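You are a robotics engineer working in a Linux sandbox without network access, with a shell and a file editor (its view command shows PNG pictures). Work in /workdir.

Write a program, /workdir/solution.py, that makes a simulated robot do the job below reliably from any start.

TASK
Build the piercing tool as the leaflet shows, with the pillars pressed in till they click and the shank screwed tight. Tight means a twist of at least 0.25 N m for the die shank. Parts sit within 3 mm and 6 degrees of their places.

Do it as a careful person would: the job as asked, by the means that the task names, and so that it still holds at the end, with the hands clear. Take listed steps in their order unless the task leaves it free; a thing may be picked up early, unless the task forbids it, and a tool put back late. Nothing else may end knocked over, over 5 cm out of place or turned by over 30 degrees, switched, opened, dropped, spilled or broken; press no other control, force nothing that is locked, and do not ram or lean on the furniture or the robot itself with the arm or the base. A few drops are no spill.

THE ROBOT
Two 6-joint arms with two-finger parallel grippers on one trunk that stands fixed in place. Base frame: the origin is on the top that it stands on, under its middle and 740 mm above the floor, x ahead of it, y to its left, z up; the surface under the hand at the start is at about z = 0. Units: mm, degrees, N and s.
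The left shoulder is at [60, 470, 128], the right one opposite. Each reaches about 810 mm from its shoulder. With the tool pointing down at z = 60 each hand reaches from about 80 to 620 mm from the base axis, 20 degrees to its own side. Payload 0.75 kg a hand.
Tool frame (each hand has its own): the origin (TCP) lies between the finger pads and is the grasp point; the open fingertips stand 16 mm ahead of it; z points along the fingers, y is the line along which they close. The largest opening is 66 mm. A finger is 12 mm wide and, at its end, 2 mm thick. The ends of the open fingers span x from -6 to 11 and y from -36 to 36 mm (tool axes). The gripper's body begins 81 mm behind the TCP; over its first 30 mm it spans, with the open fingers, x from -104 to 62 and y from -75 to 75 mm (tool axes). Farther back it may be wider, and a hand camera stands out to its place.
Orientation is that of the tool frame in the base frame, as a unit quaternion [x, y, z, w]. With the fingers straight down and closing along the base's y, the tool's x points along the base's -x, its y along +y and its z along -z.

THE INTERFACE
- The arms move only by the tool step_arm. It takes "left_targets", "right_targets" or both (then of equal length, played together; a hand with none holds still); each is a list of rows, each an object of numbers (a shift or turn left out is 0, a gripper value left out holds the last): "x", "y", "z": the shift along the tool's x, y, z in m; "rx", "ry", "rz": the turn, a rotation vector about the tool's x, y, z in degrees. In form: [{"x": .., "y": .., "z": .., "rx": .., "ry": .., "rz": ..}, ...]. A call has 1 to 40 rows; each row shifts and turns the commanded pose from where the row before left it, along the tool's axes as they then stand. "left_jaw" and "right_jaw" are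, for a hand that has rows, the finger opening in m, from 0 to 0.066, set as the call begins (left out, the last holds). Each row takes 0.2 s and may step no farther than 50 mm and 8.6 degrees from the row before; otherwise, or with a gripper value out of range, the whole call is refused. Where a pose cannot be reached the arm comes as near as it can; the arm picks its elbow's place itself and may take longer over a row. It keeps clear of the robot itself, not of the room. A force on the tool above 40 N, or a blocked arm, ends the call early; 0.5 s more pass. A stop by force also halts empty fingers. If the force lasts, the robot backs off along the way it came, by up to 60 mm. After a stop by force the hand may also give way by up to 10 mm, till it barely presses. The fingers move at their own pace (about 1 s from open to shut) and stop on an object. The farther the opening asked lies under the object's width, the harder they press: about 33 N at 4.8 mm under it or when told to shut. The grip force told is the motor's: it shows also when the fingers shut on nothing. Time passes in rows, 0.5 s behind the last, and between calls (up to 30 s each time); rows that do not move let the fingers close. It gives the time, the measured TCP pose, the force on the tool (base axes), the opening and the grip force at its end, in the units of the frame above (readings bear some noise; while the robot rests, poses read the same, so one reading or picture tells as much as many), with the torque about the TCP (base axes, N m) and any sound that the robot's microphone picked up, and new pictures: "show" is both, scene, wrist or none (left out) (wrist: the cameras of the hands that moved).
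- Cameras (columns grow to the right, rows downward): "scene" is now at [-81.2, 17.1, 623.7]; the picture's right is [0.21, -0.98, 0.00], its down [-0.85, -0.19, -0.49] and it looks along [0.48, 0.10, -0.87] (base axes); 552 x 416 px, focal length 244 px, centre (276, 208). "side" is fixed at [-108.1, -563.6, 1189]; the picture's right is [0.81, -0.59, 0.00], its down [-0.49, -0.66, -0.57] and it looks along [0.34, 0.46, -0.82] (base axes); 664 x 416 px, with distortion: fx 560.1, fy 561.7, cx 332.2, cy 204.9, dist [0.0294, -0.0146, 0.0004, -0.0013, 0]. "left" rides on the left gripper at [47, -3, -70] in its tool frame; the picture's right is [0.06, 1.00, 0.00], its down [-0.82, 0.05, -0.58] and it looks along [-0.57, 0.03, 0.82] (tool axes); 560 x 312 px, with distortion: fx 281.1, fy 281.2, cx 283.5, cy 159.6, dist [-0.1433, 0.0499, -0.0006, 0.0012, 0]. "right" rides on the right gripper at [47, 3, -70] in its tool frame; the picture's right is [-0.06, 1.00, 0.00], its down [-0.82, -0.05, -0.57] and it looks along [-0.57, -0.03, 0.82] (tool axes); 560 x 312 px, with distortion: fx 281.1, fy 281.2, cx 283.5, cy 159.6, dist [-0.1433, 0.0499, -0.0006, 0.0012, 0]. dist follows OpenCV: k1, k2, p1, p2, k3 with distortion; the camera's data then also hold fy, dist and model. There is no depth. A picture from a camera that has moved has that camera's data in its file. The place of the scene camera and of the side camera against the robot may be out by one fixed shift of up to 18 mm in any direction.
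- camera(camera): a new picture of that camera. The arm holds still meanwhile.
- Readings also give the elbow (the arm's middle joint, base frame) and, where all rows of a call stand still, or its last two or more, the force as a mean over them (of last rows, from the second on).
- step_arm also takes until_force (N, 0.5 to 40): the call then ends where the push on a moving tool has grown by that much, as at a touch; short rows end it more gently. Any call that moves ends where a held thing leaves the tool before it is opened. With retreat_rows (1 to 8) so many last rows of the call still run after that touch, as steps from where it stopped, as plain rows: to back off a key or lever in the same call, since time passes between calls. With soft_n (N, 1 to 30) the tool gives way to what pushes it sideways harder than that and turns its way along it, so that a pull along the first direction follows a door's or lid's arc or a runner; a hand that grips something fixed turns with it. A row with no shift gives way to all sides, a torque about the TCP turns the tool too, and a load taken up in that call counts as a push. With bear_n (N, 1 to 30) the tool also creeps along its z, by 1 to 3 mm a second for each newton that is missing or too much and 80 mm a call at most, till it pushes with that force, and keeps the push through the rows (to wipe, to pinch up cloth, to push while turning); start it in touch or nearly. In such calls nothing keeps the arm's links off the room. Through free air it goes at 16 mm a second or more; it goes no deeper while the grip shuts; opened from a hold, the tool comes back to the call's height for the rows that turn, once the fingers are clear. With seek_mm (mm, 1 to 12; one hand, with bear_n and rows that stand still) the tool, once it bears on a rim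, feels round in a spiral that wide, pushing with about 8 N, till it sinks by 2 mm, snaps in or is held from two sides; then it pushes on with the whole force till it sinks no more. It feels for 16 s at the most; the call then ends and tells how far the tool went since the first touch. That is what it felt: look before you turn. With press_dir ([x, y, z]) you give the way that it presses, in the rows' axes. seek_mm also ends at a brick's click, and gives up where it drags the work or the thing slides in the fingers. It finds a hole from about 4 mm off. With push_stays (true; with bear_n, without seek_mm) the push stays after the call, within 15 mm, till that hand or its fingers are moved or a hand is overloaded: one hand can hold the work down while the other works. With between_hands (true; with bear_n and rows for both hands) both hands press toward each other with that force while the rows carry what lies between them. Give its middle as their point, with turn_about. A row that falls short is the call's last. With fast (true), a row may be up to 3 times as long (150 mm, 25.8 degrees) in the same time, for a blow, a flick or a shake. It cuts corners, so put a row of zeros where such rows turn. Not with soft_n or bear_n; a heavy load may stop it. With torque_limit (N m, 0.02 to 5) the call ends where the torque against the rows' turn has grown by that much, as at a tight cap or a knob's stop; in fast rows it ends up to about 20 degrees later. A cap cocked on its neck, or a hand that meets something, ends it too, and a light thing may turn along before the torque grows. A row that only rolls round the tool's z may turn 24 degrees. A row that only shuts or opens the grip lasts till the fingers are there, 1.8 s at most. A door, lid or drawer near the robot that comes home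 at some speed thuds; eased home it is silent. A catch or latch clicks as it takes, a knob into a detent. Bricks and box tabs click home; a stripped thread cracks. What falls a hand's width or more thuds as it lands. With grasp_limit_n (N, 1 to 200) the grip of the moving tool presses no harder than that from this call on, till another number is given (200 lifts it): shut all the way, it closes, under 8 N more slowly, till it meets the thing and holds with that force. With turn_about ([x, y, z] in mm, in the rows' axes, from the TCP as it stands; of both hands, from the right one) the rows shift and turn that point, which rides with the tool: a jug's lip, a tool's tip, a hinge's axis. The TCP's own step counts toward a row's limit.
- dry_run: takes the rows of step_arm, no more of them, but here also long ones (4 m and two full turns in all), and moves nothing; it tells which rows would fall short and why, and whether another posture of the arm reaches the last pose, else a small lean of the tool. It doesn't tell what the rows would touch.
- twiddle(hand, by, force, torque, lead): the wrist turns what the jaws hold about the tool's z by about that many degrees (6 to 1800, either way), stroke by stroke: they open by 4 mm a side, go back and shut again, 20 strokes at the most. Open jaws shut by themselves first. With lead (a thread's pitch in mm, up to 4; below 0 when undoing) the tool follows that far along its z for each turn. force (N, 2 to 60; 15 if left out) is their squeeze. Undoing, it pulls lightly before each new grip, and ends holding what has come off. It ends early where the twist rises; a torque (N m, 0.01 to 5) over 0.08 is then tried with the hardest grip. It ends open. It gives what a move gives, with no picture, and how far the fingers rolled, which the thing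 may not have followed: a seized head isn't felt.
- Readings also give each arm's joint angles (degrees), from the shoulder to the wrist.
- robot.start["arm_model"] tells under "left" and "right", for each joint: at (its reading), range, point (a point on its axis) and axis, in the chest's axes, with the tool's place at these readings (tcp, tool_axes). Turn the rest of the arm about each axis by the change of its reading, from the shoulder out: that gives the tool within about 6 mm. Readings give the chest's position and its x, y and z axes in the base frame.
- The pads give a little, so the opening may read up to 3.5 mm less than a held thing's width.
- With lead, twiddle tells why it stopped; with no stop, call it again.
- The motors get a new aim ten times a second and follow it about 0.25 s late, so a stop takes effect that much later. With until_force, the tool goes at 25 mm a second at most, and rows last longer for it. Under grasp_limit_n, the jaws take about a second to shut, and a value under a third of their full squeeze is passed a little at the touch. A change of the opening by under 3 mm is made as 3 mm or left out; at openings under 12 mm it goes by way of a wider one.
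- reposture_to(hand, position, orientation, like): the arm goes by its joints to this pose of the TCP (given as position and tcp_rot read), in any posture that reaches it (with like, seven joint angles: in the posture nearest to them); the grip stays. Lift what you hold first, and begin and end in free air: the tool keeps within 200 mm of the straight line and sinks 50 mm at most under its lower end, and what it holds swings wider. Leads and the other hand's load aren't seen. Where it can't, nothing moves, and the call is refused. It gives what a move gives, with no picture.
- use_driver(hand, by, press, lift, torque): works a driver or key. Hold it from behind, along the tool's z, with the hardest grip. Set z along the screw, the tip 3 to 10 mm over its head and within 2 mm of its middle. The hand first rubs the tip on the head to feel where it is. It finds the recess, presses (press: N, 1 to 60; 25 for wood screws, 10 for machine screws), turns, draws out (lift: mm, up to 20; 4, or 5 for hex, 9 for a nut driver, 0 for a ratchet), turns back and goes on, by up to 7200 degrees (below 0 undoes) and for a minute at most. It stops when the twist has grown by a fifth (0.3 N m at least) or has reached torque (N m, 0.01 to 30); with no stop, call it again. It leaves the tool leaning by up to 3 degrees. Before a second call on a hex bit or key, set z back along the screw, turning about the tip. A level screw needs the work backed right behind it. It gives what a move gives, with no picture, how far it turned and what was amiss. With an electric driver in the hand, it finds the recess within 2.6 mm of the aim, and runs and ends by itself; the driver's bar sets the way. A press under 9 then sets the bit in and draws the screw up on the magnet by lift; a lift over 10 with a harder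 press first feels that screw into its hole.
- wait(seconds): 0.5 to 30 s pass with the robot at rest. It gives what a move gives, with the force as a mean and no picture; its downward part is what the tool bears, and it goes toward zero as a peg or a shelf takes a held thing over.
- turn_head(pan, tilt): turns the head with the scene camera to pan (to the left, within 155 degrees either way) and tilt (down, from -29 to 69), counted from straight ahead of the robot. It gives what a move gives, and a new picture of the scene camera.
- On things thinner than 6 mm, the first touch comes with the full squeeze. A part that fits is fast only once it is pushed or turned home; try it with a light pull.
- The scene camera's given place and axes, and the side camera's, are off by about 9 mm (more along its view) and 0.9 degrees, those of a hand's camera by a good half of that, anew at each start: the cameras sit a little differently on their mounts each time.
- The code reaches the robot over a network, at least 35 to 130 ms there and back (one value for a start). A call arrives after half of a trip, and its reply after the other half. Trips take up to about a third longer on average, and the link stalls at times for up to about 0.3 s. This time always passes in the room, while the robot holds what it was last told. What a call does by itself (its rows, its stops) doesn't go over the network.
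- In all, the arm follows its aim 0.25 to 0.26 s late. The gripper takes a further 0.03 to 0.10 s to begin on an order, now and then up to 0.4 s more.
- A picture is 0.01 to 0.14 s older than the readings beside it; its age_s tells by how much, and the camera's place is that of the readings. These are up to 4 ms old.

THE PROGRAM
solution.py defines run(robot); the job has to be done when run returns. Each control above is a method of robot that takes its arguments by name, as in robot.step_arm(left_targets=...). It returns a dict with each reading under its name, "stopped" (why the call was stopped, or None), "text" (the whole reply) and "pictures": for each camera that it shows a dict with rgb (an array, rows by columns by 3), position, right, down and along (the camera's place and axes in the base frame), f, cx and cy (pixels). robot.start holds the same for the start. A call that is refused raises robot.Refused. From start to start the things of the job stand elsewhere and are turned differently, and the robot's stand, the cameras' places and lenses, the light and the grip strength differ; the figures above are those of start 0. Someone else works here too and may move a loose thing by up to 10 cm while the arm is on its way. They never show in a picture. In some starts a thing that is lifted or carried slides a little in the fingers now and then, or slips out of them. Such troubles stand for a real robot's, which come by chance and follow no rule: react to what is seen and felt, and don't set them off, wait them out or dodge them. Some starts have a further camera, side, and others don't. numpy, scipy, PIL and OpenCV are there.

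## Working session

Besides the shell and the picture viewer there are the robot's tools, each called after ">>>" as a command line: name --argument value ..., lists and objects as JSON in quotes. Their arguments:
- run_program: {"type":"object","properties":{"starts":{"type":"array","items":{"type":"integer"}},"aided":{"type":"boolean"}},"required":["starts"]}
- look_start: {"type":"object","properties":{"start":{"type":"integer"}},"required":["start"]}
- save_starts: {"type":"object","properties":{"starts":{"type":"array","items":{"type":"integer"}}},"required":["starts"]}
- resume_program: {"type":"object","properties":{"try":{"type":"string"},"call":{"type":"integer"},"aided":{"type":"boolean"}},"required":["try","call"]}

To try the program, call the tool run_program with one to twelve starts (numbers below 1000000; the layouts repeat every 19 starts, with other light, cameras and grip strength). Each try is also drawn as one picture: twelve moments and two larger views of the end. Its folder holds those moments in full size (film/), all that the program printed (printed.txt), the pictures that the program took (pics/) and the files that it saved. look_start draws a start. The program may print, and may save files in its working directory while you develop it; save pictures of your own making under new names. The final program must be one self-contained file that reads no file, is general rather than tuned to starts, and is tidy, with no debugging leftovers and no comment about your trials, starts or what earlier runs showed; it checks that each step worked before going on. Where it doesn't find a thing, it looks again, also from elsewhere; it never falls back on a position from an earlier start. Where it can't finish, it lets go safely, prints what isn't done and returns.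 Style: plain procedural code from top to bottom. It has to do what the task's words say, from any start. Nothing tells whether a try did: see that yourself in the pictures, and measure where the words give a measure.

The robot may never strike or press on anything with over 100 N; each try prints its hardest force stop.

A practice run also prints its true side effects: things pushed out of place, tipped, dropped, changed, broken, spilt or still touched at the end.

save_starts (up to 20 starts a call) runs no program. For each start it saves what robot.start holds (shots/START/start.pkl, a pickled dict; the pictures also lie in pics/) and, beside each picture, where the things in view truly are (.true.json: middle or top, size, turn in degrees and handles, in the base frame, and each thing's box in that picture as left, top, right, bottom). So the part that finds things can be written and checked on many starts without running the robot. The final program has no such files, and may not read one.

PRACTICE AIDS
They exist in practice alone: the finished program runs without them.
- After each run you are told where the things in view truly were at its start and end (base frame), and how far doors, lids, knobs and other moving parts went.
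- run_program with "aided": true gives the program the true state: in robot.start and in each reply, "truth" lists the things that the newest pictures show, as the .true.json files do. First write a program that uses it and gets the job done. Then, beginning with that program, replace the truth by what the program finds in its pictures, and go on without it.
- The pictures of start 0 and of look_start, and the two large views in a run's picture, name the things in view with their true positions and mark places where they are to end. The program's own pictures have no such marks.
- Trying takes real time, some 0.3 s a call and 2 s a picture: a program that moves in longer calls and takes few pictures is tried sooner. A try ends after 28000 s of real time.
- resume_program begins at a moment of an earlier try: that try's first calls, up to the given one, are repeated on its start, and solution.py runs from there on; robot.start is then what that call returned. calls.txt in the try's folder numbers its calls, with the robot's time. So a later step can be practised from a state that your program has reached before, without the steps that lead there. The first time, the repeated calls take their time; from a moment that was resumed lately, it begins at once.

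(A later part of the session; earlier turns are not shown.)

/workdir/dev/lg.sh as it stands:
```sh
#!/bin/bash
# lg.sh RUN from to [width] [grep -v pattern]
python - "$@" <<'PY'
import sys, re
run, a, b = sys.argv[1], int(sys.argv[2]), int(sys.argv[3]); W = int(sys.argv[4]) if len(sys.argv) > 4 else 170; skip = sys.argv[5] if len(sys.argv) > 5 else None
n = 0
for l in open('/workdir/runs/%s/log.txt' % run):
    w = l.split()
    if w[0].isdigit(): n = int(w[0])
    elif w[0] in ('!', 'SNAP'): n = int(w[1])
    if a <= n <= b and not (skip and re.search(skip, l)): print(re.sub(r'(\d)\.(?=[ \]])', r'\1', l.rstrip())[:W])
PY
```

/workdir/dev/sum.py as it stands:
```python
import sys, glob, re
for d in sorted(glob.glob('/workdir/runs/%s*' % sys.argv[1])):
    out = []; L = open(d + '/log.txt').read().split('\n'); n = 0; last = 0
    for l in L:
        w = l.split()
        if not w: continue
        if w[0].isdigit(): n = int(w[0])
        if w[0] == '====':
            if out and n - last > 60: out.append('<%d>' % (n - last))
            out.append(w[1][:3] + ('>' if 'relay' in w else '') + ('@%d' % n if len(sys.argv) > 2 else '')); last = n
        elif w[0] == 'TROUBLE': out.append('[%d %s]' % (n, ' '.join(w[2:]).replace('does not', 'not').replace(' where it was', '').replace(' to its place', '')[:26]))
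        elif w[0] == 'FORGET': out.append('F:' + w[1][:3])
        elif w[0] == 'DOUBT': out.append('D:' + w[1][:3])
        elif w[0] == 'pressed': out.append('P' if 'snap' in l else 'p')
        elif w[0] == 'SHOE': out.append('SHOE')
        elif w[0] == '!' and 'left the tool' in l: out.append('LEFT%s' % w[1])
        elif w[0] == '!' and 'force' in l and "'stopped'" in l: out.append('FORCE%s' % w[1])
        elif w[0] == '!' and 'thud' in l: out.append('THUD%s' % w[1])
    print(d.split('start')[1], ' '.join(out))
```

```bash
cd /workdir; rm -rf src_bak2; cp -r src src_bak2; python dev/sum.py 023 x | cut -c1-900
```

```text
107 dow@37 dow@71 blo@107 but@139 but@173 [298 button not go on] <136> but@309 bri@342 pil@372 P pil@419 P spr@468 spr@506 bus@546 bus@580 pla@613 p p [802 plate not sit] <191> pla@804 p p [967 plate not sit] <165> pla@969 p p [1131 plate not sit] <164> pla@1133 p p [1314 plate not sit] <183> pla@1316 p p [1481 plate not sit] <167> pla@1483 p p [1651 plate not sit] <170> pla@1653 p pun@1707 pun@1740 sha@1776 LEFT1914 LEFT1957 SHOE SHOE [1967 shank not show] SHOE D:sha LEFT1985 LEFT2003 LEFT2044 LEFT2062 SHOE [2072 shank not show] SHOE D:sha LEFT2089 LEFT2109 LEFT2128 LEFT2168 [2178 shank not show] D:sha LEFT2196 [2207 shank not show] D:sha LEFT2224 [2238 shank not show] D:sha LEFT2254 SHOE [2269 shank not show] SHOE D:sha F:sha [2452 shank is nowhere to be see]
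108 dow@37 p dow@88 blo@131 but@160 but>@202 but@221 bri@256 pil@282 P pil>@330 pil@352 P spr@396 spr@433 bus@467 bus@501 pla@533 LEFT545 [546 left arm was stopped on it] F:pla pla@553 [557 plate not show] D:pla F:pla pla@576 [612 left hand cannot reach] D:pla pla@619 [660 left hand cannot reach] D:pla pla@668 [704 left hand cannot reach] D:pla pla@711 [758 left hand cannot reach] D:pla pla@766 [800 left hand cannot reach]
109 dow@37 dow@67 blo>@96 blo@115 [129 right hand has no free way] blo@142 [152 right hand has no free way] blo@163 [176 right hand has no free way] blo@187 [199 right hand has no free way] blo@210 [221 right hand has no free way] blo@232 but@261 p but@314 [316 button not show] D:but F:but but@332 bri@368 pil@400 P pil@450 P spr@497 spr@535 bus@575 bus@606 pla>@638 pla@658 p p [829 plate not sit] <173> pla@831 pun@870 pun@899 sha@926
110 dow@37 dow@70 p blo@119 but@151 p p <104> but@255 <65> bri@320 pil@350 P pil@397 P spr@440 spr@479 bus@510 bus@540 pla@577 pun@613 pun@643 sha@674
111 dow@37 dow@77 blo@115 but@147 <132> but@279 bri@312 pil@345 P pil@392 P spr@440 spr@479 bus@517 bus@546 pla@579 p p [748 plate not sit] <171> pla@750 pun@791 pun@840 [865 right hand cannot reach] D:pun pun@880 [882 punch not show] D:pun pun@893 [895 punch not show] D:pun pun@906 [908 punch not show] D:pun pun@919 [921 punch not show] D:pun pun@932 [934 punch not show] D:pun pun@945 [947 punch not show]
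112 dow@37 dow@72 blo@112 but@144 but@170 bri@197 LEFT208 [209 left arm was stopped on it] F:bri bri@218 [222 bridge not show] D:bri F:bri bri@241 pil@267 P pil>@313 pil@336 P spr@386 spr@423 bus@462 bus>@496 bus@513 pla@549 pun@580 pun@608 sha@640 LEFT748 FORCE764 LEFT803 LEFT816 LEFT833 FORCE849 LEFT868 LEFT885 LEFT902 LEFT920 LEFT938 LEFT959 [973 shank not get tight] LEFT987 LEFT1004 LEFT1024 LEFT1044 LEFT1062 LEFT1079 [1089 shank not show] D:sha [1100 shank not show] D:sha [1108 shank not show] D:sha [1116 shank not show] D:sha [1124 shank not show] D:sha [1131 shank not show]
113 dow@37 dow@70 p p [138 dowel not sit] <70> dow@140 p p [200 dowel not sit] <62> dow@202 p p [279 dowel not sit] <79> dow@281 [287 dowel not show] D:dow dow@293 [297 dowel not show] D:dow dow@303 p p [367 dowel not sit] <66> dow@369 p p <71> blo@440 but>@468 but@486 but>@516 but@539 LEFT551 [552 left arm was stopped on it] F:but but@566 [569 button not show] D:but [573 left arm was stopped on it] D:but [577 left arm was stopped on it] D:but [581 left arm was stopped on it] D:but [585 left arm was stopped on it] D:but [589 left arm was stopped on it]
114 dow@37 p dow@84 blo@118 but@146 but>@177 [180 button not show] D:but F:but but>@199 but@217 bri@273 LEFT285 [286 left arm was stopped on it] F:bri bri@295 pil@320 P pil@368 P spr@411 spr@443 bus@474 bus@506 pla@536 [572 right hand cannot reach] D:pla pla@580 p <198> pun@778 pun@808 <76> sha@884 LEFT997
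115 dow@37 p [90 dowel not sit] dow@92 [94 dowel not show] D:dow F:dow dow@118 [223 right hand cannot reach] D:dow <119> dow@237 [239 dowel not show] D:dow dow@250 [252 dowel not show] D:dow dow@263 [265 dowel not show] D:dow F:dow [289 hand can take the dowel]
116 dow@37 dow@68 p p <73> blo@141 but@171 but@205 bri@239 pil@267 P pil@312 P spr@355 spr@389 bus@425 bus@454 pla@484 p <126> pun@610 pun@640 sha@673
117 dow@36 dow@65 blo@94 but@122 but@156 bri@191 pil@216 P pil@264 P spr@307 spr@343 bus@380 bus@409 pla@438 p p [728 plate not sit] <292> pla@730 p p [888 plate not sit] <160> pla@890 p p [1047 plate not sit] <159> pla@1049 p p [1210 plate not sit] <163> pla@1212 p p [1377 plate not sit] <167> pla@1379 p p [1539 plate not sit] <162> pla@1541 p p [1611 plate not sit]
118 dow@37 dow@77 p blo@135 but@166 p p <72> but@238 bri@281 pil@315 P pil>@363 pil@388 P spr@433 spr@470 bus@508 bus@536 pla@572 pun@613 pun@646 sha@690 LEFT808 FORCE826 FORCE829 LEFT845 FORCE862 SHOE LEFT880 SHOE [892 shank not show] D:sha F:sha FORCE1020 [1021 right arm was stopped on i] [1142 right hand has no free way] [1258 right hand has no free way] [1438 shank is nowhere to be see] [1549 hand can take the shank] [1549 hand can take the shank]
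```

View /workdir/start0/pics/000_side.png

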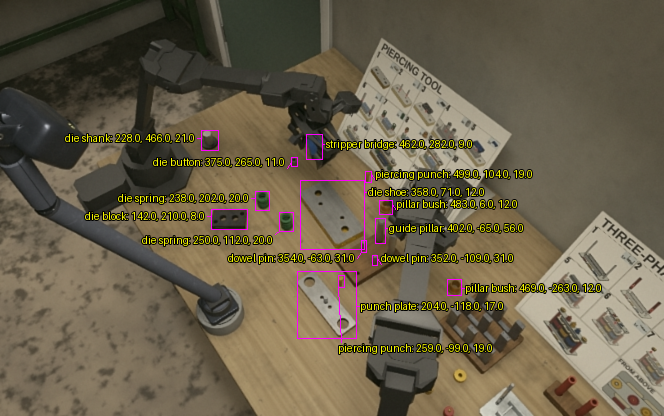

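```bash
cd /workdir; dev/lg.sh 023_start107 625 670 150 LOOK | cut -c1-150; echo ...; dev/lg.sh 023_start107 765 802 150 LOOK
```

```text
625 l n10 [163 -46 29] miss [1 3.1 -1.2] F [4 0 -7] w 49.6 push -2.0
626 l n10 [166 -48 31] miss [2.5 3.6 1.4] F [5 -0 -8] w 49.6 push -4.0
628 l n37 miss [-0.2 0.3 -4.6] F [8 -0 -6] w 49.6 foot [0.3 0.4 113.4] err [-0.7 0.6 0.4] z 112 tilt 1/0.7 yaw 0.0/-0.0
630 l n6 miss [1.1 1.5 1.6] F [7 -1 -6] w 49.6 foot [1.7 -0.9 94.9] err [-0.3 -0.1 -0.1] z 94 tilt 1/0.6 yaw 0.0/-0.1
632 l n4 miss [-0.7 -0.6 -2.5] F [7 1 -6] w 49.6 foot [-0.6 0.6 86.8] err [0.1 0.1 -0.2] z 86 tilt 1/0.6 yaw 0.0/-0.1
633 l n2 miss [-0.6 1.1 -0] F [-6 -0 -8] w 49.6 foot [1.1 0.8 89.3] err [0.5 -0.2 0.3] z 88 tilt 1/0.6 yaw 0.0/-0.2
634 l n2 miss [-0.3 -0 -0.5] F [-6 0 -7] w 49.6 foot [-0 0.3 88.8] err [-0.2 0.2 0.8] z 88 tilt 1/0.7 yaw -1.0/-0.3
635 l n4 miss [-0.1 -0 0.2] F [0 -1 -5] w 49.6 push 0.0 foot [0 0 84.5] err [-0.1 -0 0.5] z 83 tilt 1/0.5 yaw -1.0/-0.3
636 l n2 miss [-0.8 -0 0.6] F [-4 -1 -4] w 49.6 push 1.0 foot [-0.2 0.9 82.5] err [-0.2 0.8 0.5] z 82 tilt 1/0.6 yaw -1.0/-0.2
637 l n2 miss [-0.9 -0 2.5] F [-5 -1 -0] w 49.6 push 1.0 foot [-0.2 0.9 82.5] err [-0.2 0.8 0.5] z 82 tilt 1/0.6 yaw -1.0/-0.2
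638 l n10 miss [-0.1 0.6 1.2] F [2 -0 2] w 49.6 push 2.5 foot [0.5 0.2 82.2] err [0.5 0.1 0.2] z 81 tilt 0/0.3 yaw 0.0/-0.2
639 l n2 miss [-0.1 0.5 2.5] F [-2 0 -1] w 49.6 push 1.0 foot [0.5 0.2 82.2] err [0.5 0.1 0.2] z 81 tilt 0/0.3 yaw 0.0/-0.1
640 l n10 miss [-0 -0 1.3] F [-3 1 1] w 49.6 push 2.5 foot [-0.1 0 82] err [0 -0.1 0] z 81 tilt 0/0.5 yaw 0.0/-0.0
641 l n10 miss [-0.1 -0 1.3] F [-1 1 3] w 49.6 push 2.5 foot [-0.1 0 81.9] err [0.1 0 -0.1] z 81 tilt 0/0.6 yaw 0.0/0.0
643 l n10 miss [-0.5 -0.3 1.5] F [1 0 8] w 49.6 push 4.0 foot [-0.5 0.5 81.7] err [-0.4 0.4 -0.3] z 81 tilt 0/0.5 yaw 0.0/0.1
644 l n10 miss [-0.4 -0.3 1.5] F [-1 0 3] w 49.6 push 4.0 foot [-0.5 0.3 81.7] err [-0.3 0.3 0.7] z 81 tilt 0/0.7 yaw 0.0/0.2
647 l n4 miss [-0.5 0.2 -1.7] F [-5 1 -9] w 49.6 push -1.0 foot [0.2 0.6 86.6] err [0.1 0.5 -0.4] z 86 tilt 0/0.6 yaw 0.0/0.2
648 l n2 miss [-0.3 0.2 2.2] F [-7 -0 -8] w 49.6 push -1.0 foot [0.2 0.3 90.5] err [0.1 0.2 0.5] z 90 tilt 0/0.6 yaw 0.0/0.1
649 l n2 miss [-0.2 0.3 -1.3] F [-6 0 -9] w 49.6 foot [0.3 0.4 92] err [0.2 0.2 -0] z 91 tilt 1/0.7 yaw 0.0/0.2
651 l n3 miss [-0.5 0.2 -2.3] F [8 -1 -7] w 49.6 foot [0.1 0.6 87] err [0.1 0.5 0] z 87 tilt 1/0.6 yaw 0.0/0.2
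652 l n2 miss [-0.5 0.4 -0.1] F [-1 -0 -10] w 49.6 foot [0.3 0.7 89.1] err [0.3 0.5 0.1] z 89 tilt 1/0.7 yaw 0.0/0.1
653 l n2 miss [-0.4 0.1 0.2] F [6 0 -7] w 49.6 foot [-0 0.5 89.5] err [-0 0.3 -0.5] z 89 tilt 1/0.6 yaw 0.0/0.1
654 l n4 miss [-0.4 -0.2 2.8] F [6 1 -8] w 49.6 push 0.0 foot [-0.2 0.4 87.1] err [-0.2 0.2 0.1] z 87 tilt 0/0.5 yaw 0.0/0.2
655 l n2 miss [-0.4 -0.1 -1.2] F [3 1 -6] w 49.6 push 1.0 foot [-0.2 0.4 83.4] err [-0.2 0.3 0.4] z 83 tilt 0/0.3 yaw 0.0/0.2
656 l n2 miss [-0.6 0.3 0.5] F [2 -1 2] w 49.6 push 1.0 foot [0.1 0.7 81.4] err [0.2 0.6 -0.6] z 81 tilt 0/0.3 yaw 0.0/0.3
657 l n2 miss [-0.5 0.2 2] F [1 -1 2] w 49.6 push 1.0 foot [0.1 0.6 81.3] err [0.1 0.5 0.3] z 81 tilt 0/0.3 yaw 0.0/0.3
658 l n10 miss [-0.5 0 1.5] F [-4 1 -1] w 49.6 push 2.5 foot [-0.1 0.4 81.3] err [0 0.4 0.3] z 81 tilt 0/0.4 yaw 0.0/0.1
659 l n2 miss [-0.4 -0 2] F [1 1 4] w 49.6 push 1.0 foot [-0.1 0.4 81.3] err [0 0.4 0.3] z 81 tilt 0/0.4 yaw 0.0/0.1
660 l n10 miss [-0.4 -0 1.3] F [1 1 7] w 49.6 push 2.5 foot [-0.2 0.4 81.2] err [0 0.3 0.2] z 81 tilt 0/0.8 yaw 0.0/0.2
661 l n10 miss [0.1 -0.3 1.5] F [-3 0 -0] w 49.6 push 2.5 foot [-0.4 -0.2 81.2] err [-0.2 -0.2 0.2] z 81 tilt 0/0.8 yaw 0.0/0.3
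threaded
664 l n3 miss [-0 -0.3 4] F [-0 0 4] w 49.6 push 1.0 foot [-0.3 -0 81.2] err [0 0.9 0.2] z 81 tilt 0/0.3 yaw 0.0/0.5
665 l n10 miss [0.1 -0.1 1.5] F [-5 -0 -1] w 49.6 push 2.5 foot [-0.2 -0.2 81.2] err [0.3 0.8 0.2] z 81 tilt 0/0.4 yaw 0.0/0.2
666 l n10 miss [0.2 -0.3 1.4] F [-3 -0 2] w 49.6 push 2.5 foot [-0.4 -0.3 81.1] err [0.3 0.7 0.1] z 81 tilt 0/0.9 yaw 0.0/0.3
668 l n10 miss [-0.2 0.1 1.4] F [-1 -1 2] w 49.6 push 4.0 foot [-0.1 0.2 81.1] err [-0 0.3 0.1] z 81 tilt 0/0.4 yaw 0.0/0.6
669 l n10 miss [-0.1 0 1.4] F [1 1 3] w 49.6 push 4.0 foot [-0.1 0.1 81] err [0.1 0.2 0] z 81 tilt 0/0.7 yaw 0.0/0.4
...
765 l n24 [366 74 142] miss [-1 0.3 0.1] F [-2 -0 -0] w 65.7
seat plate [-0.46 0.08 80.18] err [-0.1 0.9 0.2] z 79 tilt 0/0.5 yaw 0.0/0.2
767 l n10 [392 28 126] miss [2.1 -1.2 0.5] F [-4 0 -1] w 29.8
769 l n5 [392 32 115] miss [-0.9 1.2 1.7] F [6 0 -0] w 0.0
770 l n2 [390 30 114] miss [-0.3 -0.9 1.4] F [-3 -0 0] w 0.0
771 l n2 [391 31 111] miss [-1.1 0 -1.4] F [-0 -0 1] w 0.0
772 l n2 [391 31 112] miss [-0.4 0.1 -0.8] F [-6 0 -0] w 0.0
773 l n5 [391 31 107] miss [-0.9 -0.3 -1.7] F [-1 -1 5] w 0.0 push 1.0
774 l n5 [391 31 107] miss [-0.8 -0.3 3.1] F [-6 1 5] w 0.0 push 1.0
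775 l n5 [391 31 107] miss [-0.7 -0 2.8] F [-6 -0 10] w 0.0 push 5.0
776 l n5 [391 31 107] miss [-0.6 0.2 2.4] F [-2 2 15] w 0.0 push 10.0
777 l n5 [391 32 105] miss [-0.9 0.7 1.5] F [0 2 20] w 0.0 push 14.0
779 l n6 [392 31 124] miss [-0.1 0.5 -1.1] F [-5 0 -1] w 0.0
pressed []
780 l n23 [300 30 141] miss [-0.3 -0.9 -0.7] F [0 0 1] w 65.4
782 l n24 [366 73 142] miss [-1 -1 1.8] F [3 -0 -0] w 65.4
seat plate [-0.58 0.02 78.75] err [0.1 0.7 0.7] z 77 tilt 1/1.2 yaw 0.0/0.2
784 l n20 [322 0 124] miss [0.4 0.5 -0.5] F [5 0 1] w 30.4
786 l n5 [322 -1 116] miss [1.2 0.2 4.1] F [3 -0 1] w 0.0
787 l n3 [322 -0 114] miss [0.4 -0.1 2.4] F [4 1 0] w 0.0
788 l n2 [322 -0 114] miss [0.4 -0.2 2.5] F [4 -0 1] w 0.0
789 l n2 [321 -0 112] miss [0.1 -0.7 0.4] F [5 0 1] w 0.0
790 l n5 [322 1 106] miss [-0.5 0.2 -3] F [2 -0 3] w 0.0 push 1.0
791 l n5 [322 1 106] miss [-0.5 0.3 3.1] F [-0 -1 12] w 0.0 push 1.0
792 l n5 [322 1 105] miss [-0.3 0.2 1.9] F [-2 1 12] w 0.0 push 5.0
793 l n5 [322 1 105] miss [-0.5 0.4 2.3] F [1 2 18] w 0.0 push 10.0
794 l n5 [322 1 101] miss [-0.6 0.6 -0.4] F [-1 2 18] w 0.0 push 14.0
795 l n5 [322 1 99] miss [-0.4 0.5 0.8] F [-1 2 19] w 0.0 push 14.0
796 l n5 [322 1 99] miss [-0.4 0.5 2.9] F [-1 2 21] w 0.0 push 14.0
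798 l n7 [322 0 119] miss [-0 0.2 -5.2] F [-4 0 -1] w 0.0
pressed []
799 l n14 [301 30 138] miss [-0.3 -0.3 -1.9] F [5 0 1] w 66.0
801 l n24 [365 73 135] miss [-0.9 0 -0.5] F [3 -0 0] w 66.0
seat plate [-0.61 0.02 73.98] err [-0.1 0.5 1] z 69 tilt 3/2.7 yaw 0.0/0.1
TROUBLE the plate does not sit
```

```bash
cd /workdir; dev/lg.sh 023_start110 690 830 170 LOOK | grep -v "^[0-9]* [lr] n[2345] " | cut -c1-170 | tail -50
```

```text
threaded
697 l n8 [343 6 168] miss [-0.1 0.3 1.2] F [-7 -0 -2] w 54.5
698 l n13 [287 21 161] miss [1.1 -0.3 -1.9] F [5 0 1] w 66.1
700 l n23 [354 64 164] miss [-1.1 0.9 0.9] F [3 -0 0] w 66.1
SNAP 701 shank
SNAP 701 screw
703 l n45 [343 10 168] miss [0.7 -1.2 0.6] F [-6 1 -2] Mz 0.00 w 58.9
705 l n10 [343 12 120] miss [-0.2 0.8 1.6] F [0 -0 -0] Mz 0.01 w 58.9
710 l n41 miss [-0.4 -0.2 -2.3] F [4 -0 -0] Mz 0.07 w 44.4 push 1.0 foot [0.7 0.5 94.6] err [1.5 0.4 0.6] z 94 tilt 0/0.6
light [-0.08 0.03 0.07]
stroke 0 228.0 h 25.3 25.3 [([340.0, 13.0, 115.0], [94.0, 136.0], 0, 89.0)] [([340.0, 13.0, 86.0], [69.0, 103.0], 0, 90.0)]
714 l n41 [343 12 112] miss [-0.3 0.9 -0.9] F [4 0 0] Mz -0.02 w 54.5
719 l n41 miss [-1.2 -0.6 -1.5] F [-0 0 1] Mz 0.05 w 45.8 push 1.0 foot [1.2 0.4 92.2] err [2 1.3 -0.8] z 93 tilt 0/0.7
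light [-0.05 -0.09 0.05]
stroke 0 228.0 h 24.4 24.4 [([340.0, 13.0, 114.0], [93.0, 135.0], 0, -137.0)] [([340.0, 13.0, 86.0], [69.0, 103.0], 0, 90.0)]
723 l n41 [341 12 112] miss [-1.5 -0.9 -0.1] F [3 0 -2] Mz -0.06 w 53.9
728 l n41 miss [-0.7 -0.2 -1.1] F [5 1 2] Mz 0.05 w 44.4 push 1.0 foot [0.6 1.2 92.3] err [1.6 0.9 0.3] z 92 tilt 0/0.9
light [-0.01 -0.03 0.05]
stroke 0 228.0 h 23.5 23.5 [([340.0, 13.0, 113.0], [92.0, 134.0], 0, -2.0)] [([340.0, 13.0, 86.0], [69.0, 103.0], 0, 91.0)]
732 l n41 [341 14 109] miss [-2.7 -0.2 -2.3] F [2 -0 0] Mz -0.05 w 54.2
739 l n41 miss [-0.8 0.4 -2.1] F [4 -1 0] Mz 0.06 w 45.8 push 1.0 foot [1.2 0.5 90.6] err [1.9 0.4 -0.4] z 91 tilt 0/0.8
light [-0.11 0.02 0.06]
stroke 0 228.0 h 22.6 22.5 [([340.0, 13.0, 112.0], [91.0, 133.0], 0, 131.0)] [([340.0, 13.0, 86.0], [69.0, 103.0], 0, 91.0)]
743 l n41 [342 12 109] miss [-0.8 -0.8 -1.4] F [7 0 1] Mz -0.01 w 53.9
748 l n41 miss [-0.2 1.1 0.2] F [5 1 0] Mz 0.05 w 44.4 push 1.0 foot [1 -0.6 90.3] err [1.9 -0.6 0.3] z 90 tilt 0/0.4
light [0 -0.07 0.05]
stroke 0 228.0 h 21.5 21.5 [([340.0, 13.0, 111.0], [90.0, 132.0], 0, -92.0)] [([340.0, 13.0, 86.0], [69.0, 103.0], 0, 90.0)]
752 l n41 [342 12 108] miss [-0.6 -0.8 -1.3] F [5 -0 -0] Mz -0.02 w 54.2
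757 l n41 miss [-0.3 0.1 -0.9] F [4 -2 0] Mz 0.06 w 45.8 push 1.0 foot [1.1 0.5 87.8] err [2 0.3 -1.2] z 89 tilt 0/0.4
light [-0.08 -0.06 0.06]
tighten 99.9 110.88 [0.1 0.06 0.05] [([340.0, 13.0, 110.0], [89.0, 131.0], 0, 40.0)]
tighten 97.8 113.1 [0.18 -0.07 0.06] [([340.0, 13.0, 110.0], [89.0, 131.0], 0, 38.0)]
tighten 95.8 114.7 [0 -0.05 0.04] [([340.0, 13.0, 110.0], [89.0, 131.0], 0, 36.0)]
tighten 93.7 116.65 [-0.1 -0.03 0.07] [([340.0, 13.0, 110.0], [89.0, 131.0], 0, 34.0)]
tighten 91.8 118.84 [0.28 0.06 0.08] [([340.0, 13.0, 110.0], [89.0, 131.0], 0, 32.0)]
tighten 89.9 120.43 [-0.32 -0.03 0.05] [([340.0, 13.0, 110.0], [89.0, 131.0], 0, 30.0)]
stroke 0 228.0 h 20.6 20.6 [([340.0, 13.0, 110.0], [89.0, 131.0], 0, 30.0)] [([340.0, 13.0, 86.0], [69.0, 103.0], 0, 91.0)]
768 l n41 [342 14 108] miss [-2.4 0.4 0.1] F [2 1 -1] Mz -0.04 w 53.6
773 l n41 miss [2.9 10.6 -4.2] F [13 2 0] Mz 0.23 w 43.5 push 1.0 foot [3.5 -11.4 85.5] err [3.5 -10.1 -3.5] z 89 tilt 1/0.6
light [0.08 -0.04 0.23]
tighten 99.9 110.24 [0.09 -0.07 0.42] [([339.0, 13.0, 110.0], [89.0, 131.0], 1, -36.0)]
tighten 99.4 110.71 [0.06 -0.09 0.47] [([339.0, 13.0, 110.0], [89.0, 132.0], 1, -36.0)]
stroke 0 228.0 h 20.0 20.3 [([339.0, 13.0, 110.0], [89.0, 131.0], 0, -36.0)] [([339.0, 13.0, 86.0], [69.0, 103.0], 0, 91.0)]
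779 l n8 [347 11 153] miss [-1.5 -0.3 -2] F [-6 -0 -2] Mz -0.03 w 54.5
781 l n43 [286 20 154] miss [1.1 -1.1 -3.2] F [4 0 1] Mz -0.04 w 66.1
783 l n24 [355 64 155] miss [-0.5 1.6 -2.1] F [2 -0 -0] Mz 0.02 w 66.1
785 l n21 [318 432 268] miss [-2.3 1.9 7.9] F [2 0 1] Mz -0.06 w 66.1
END 1684.4
```

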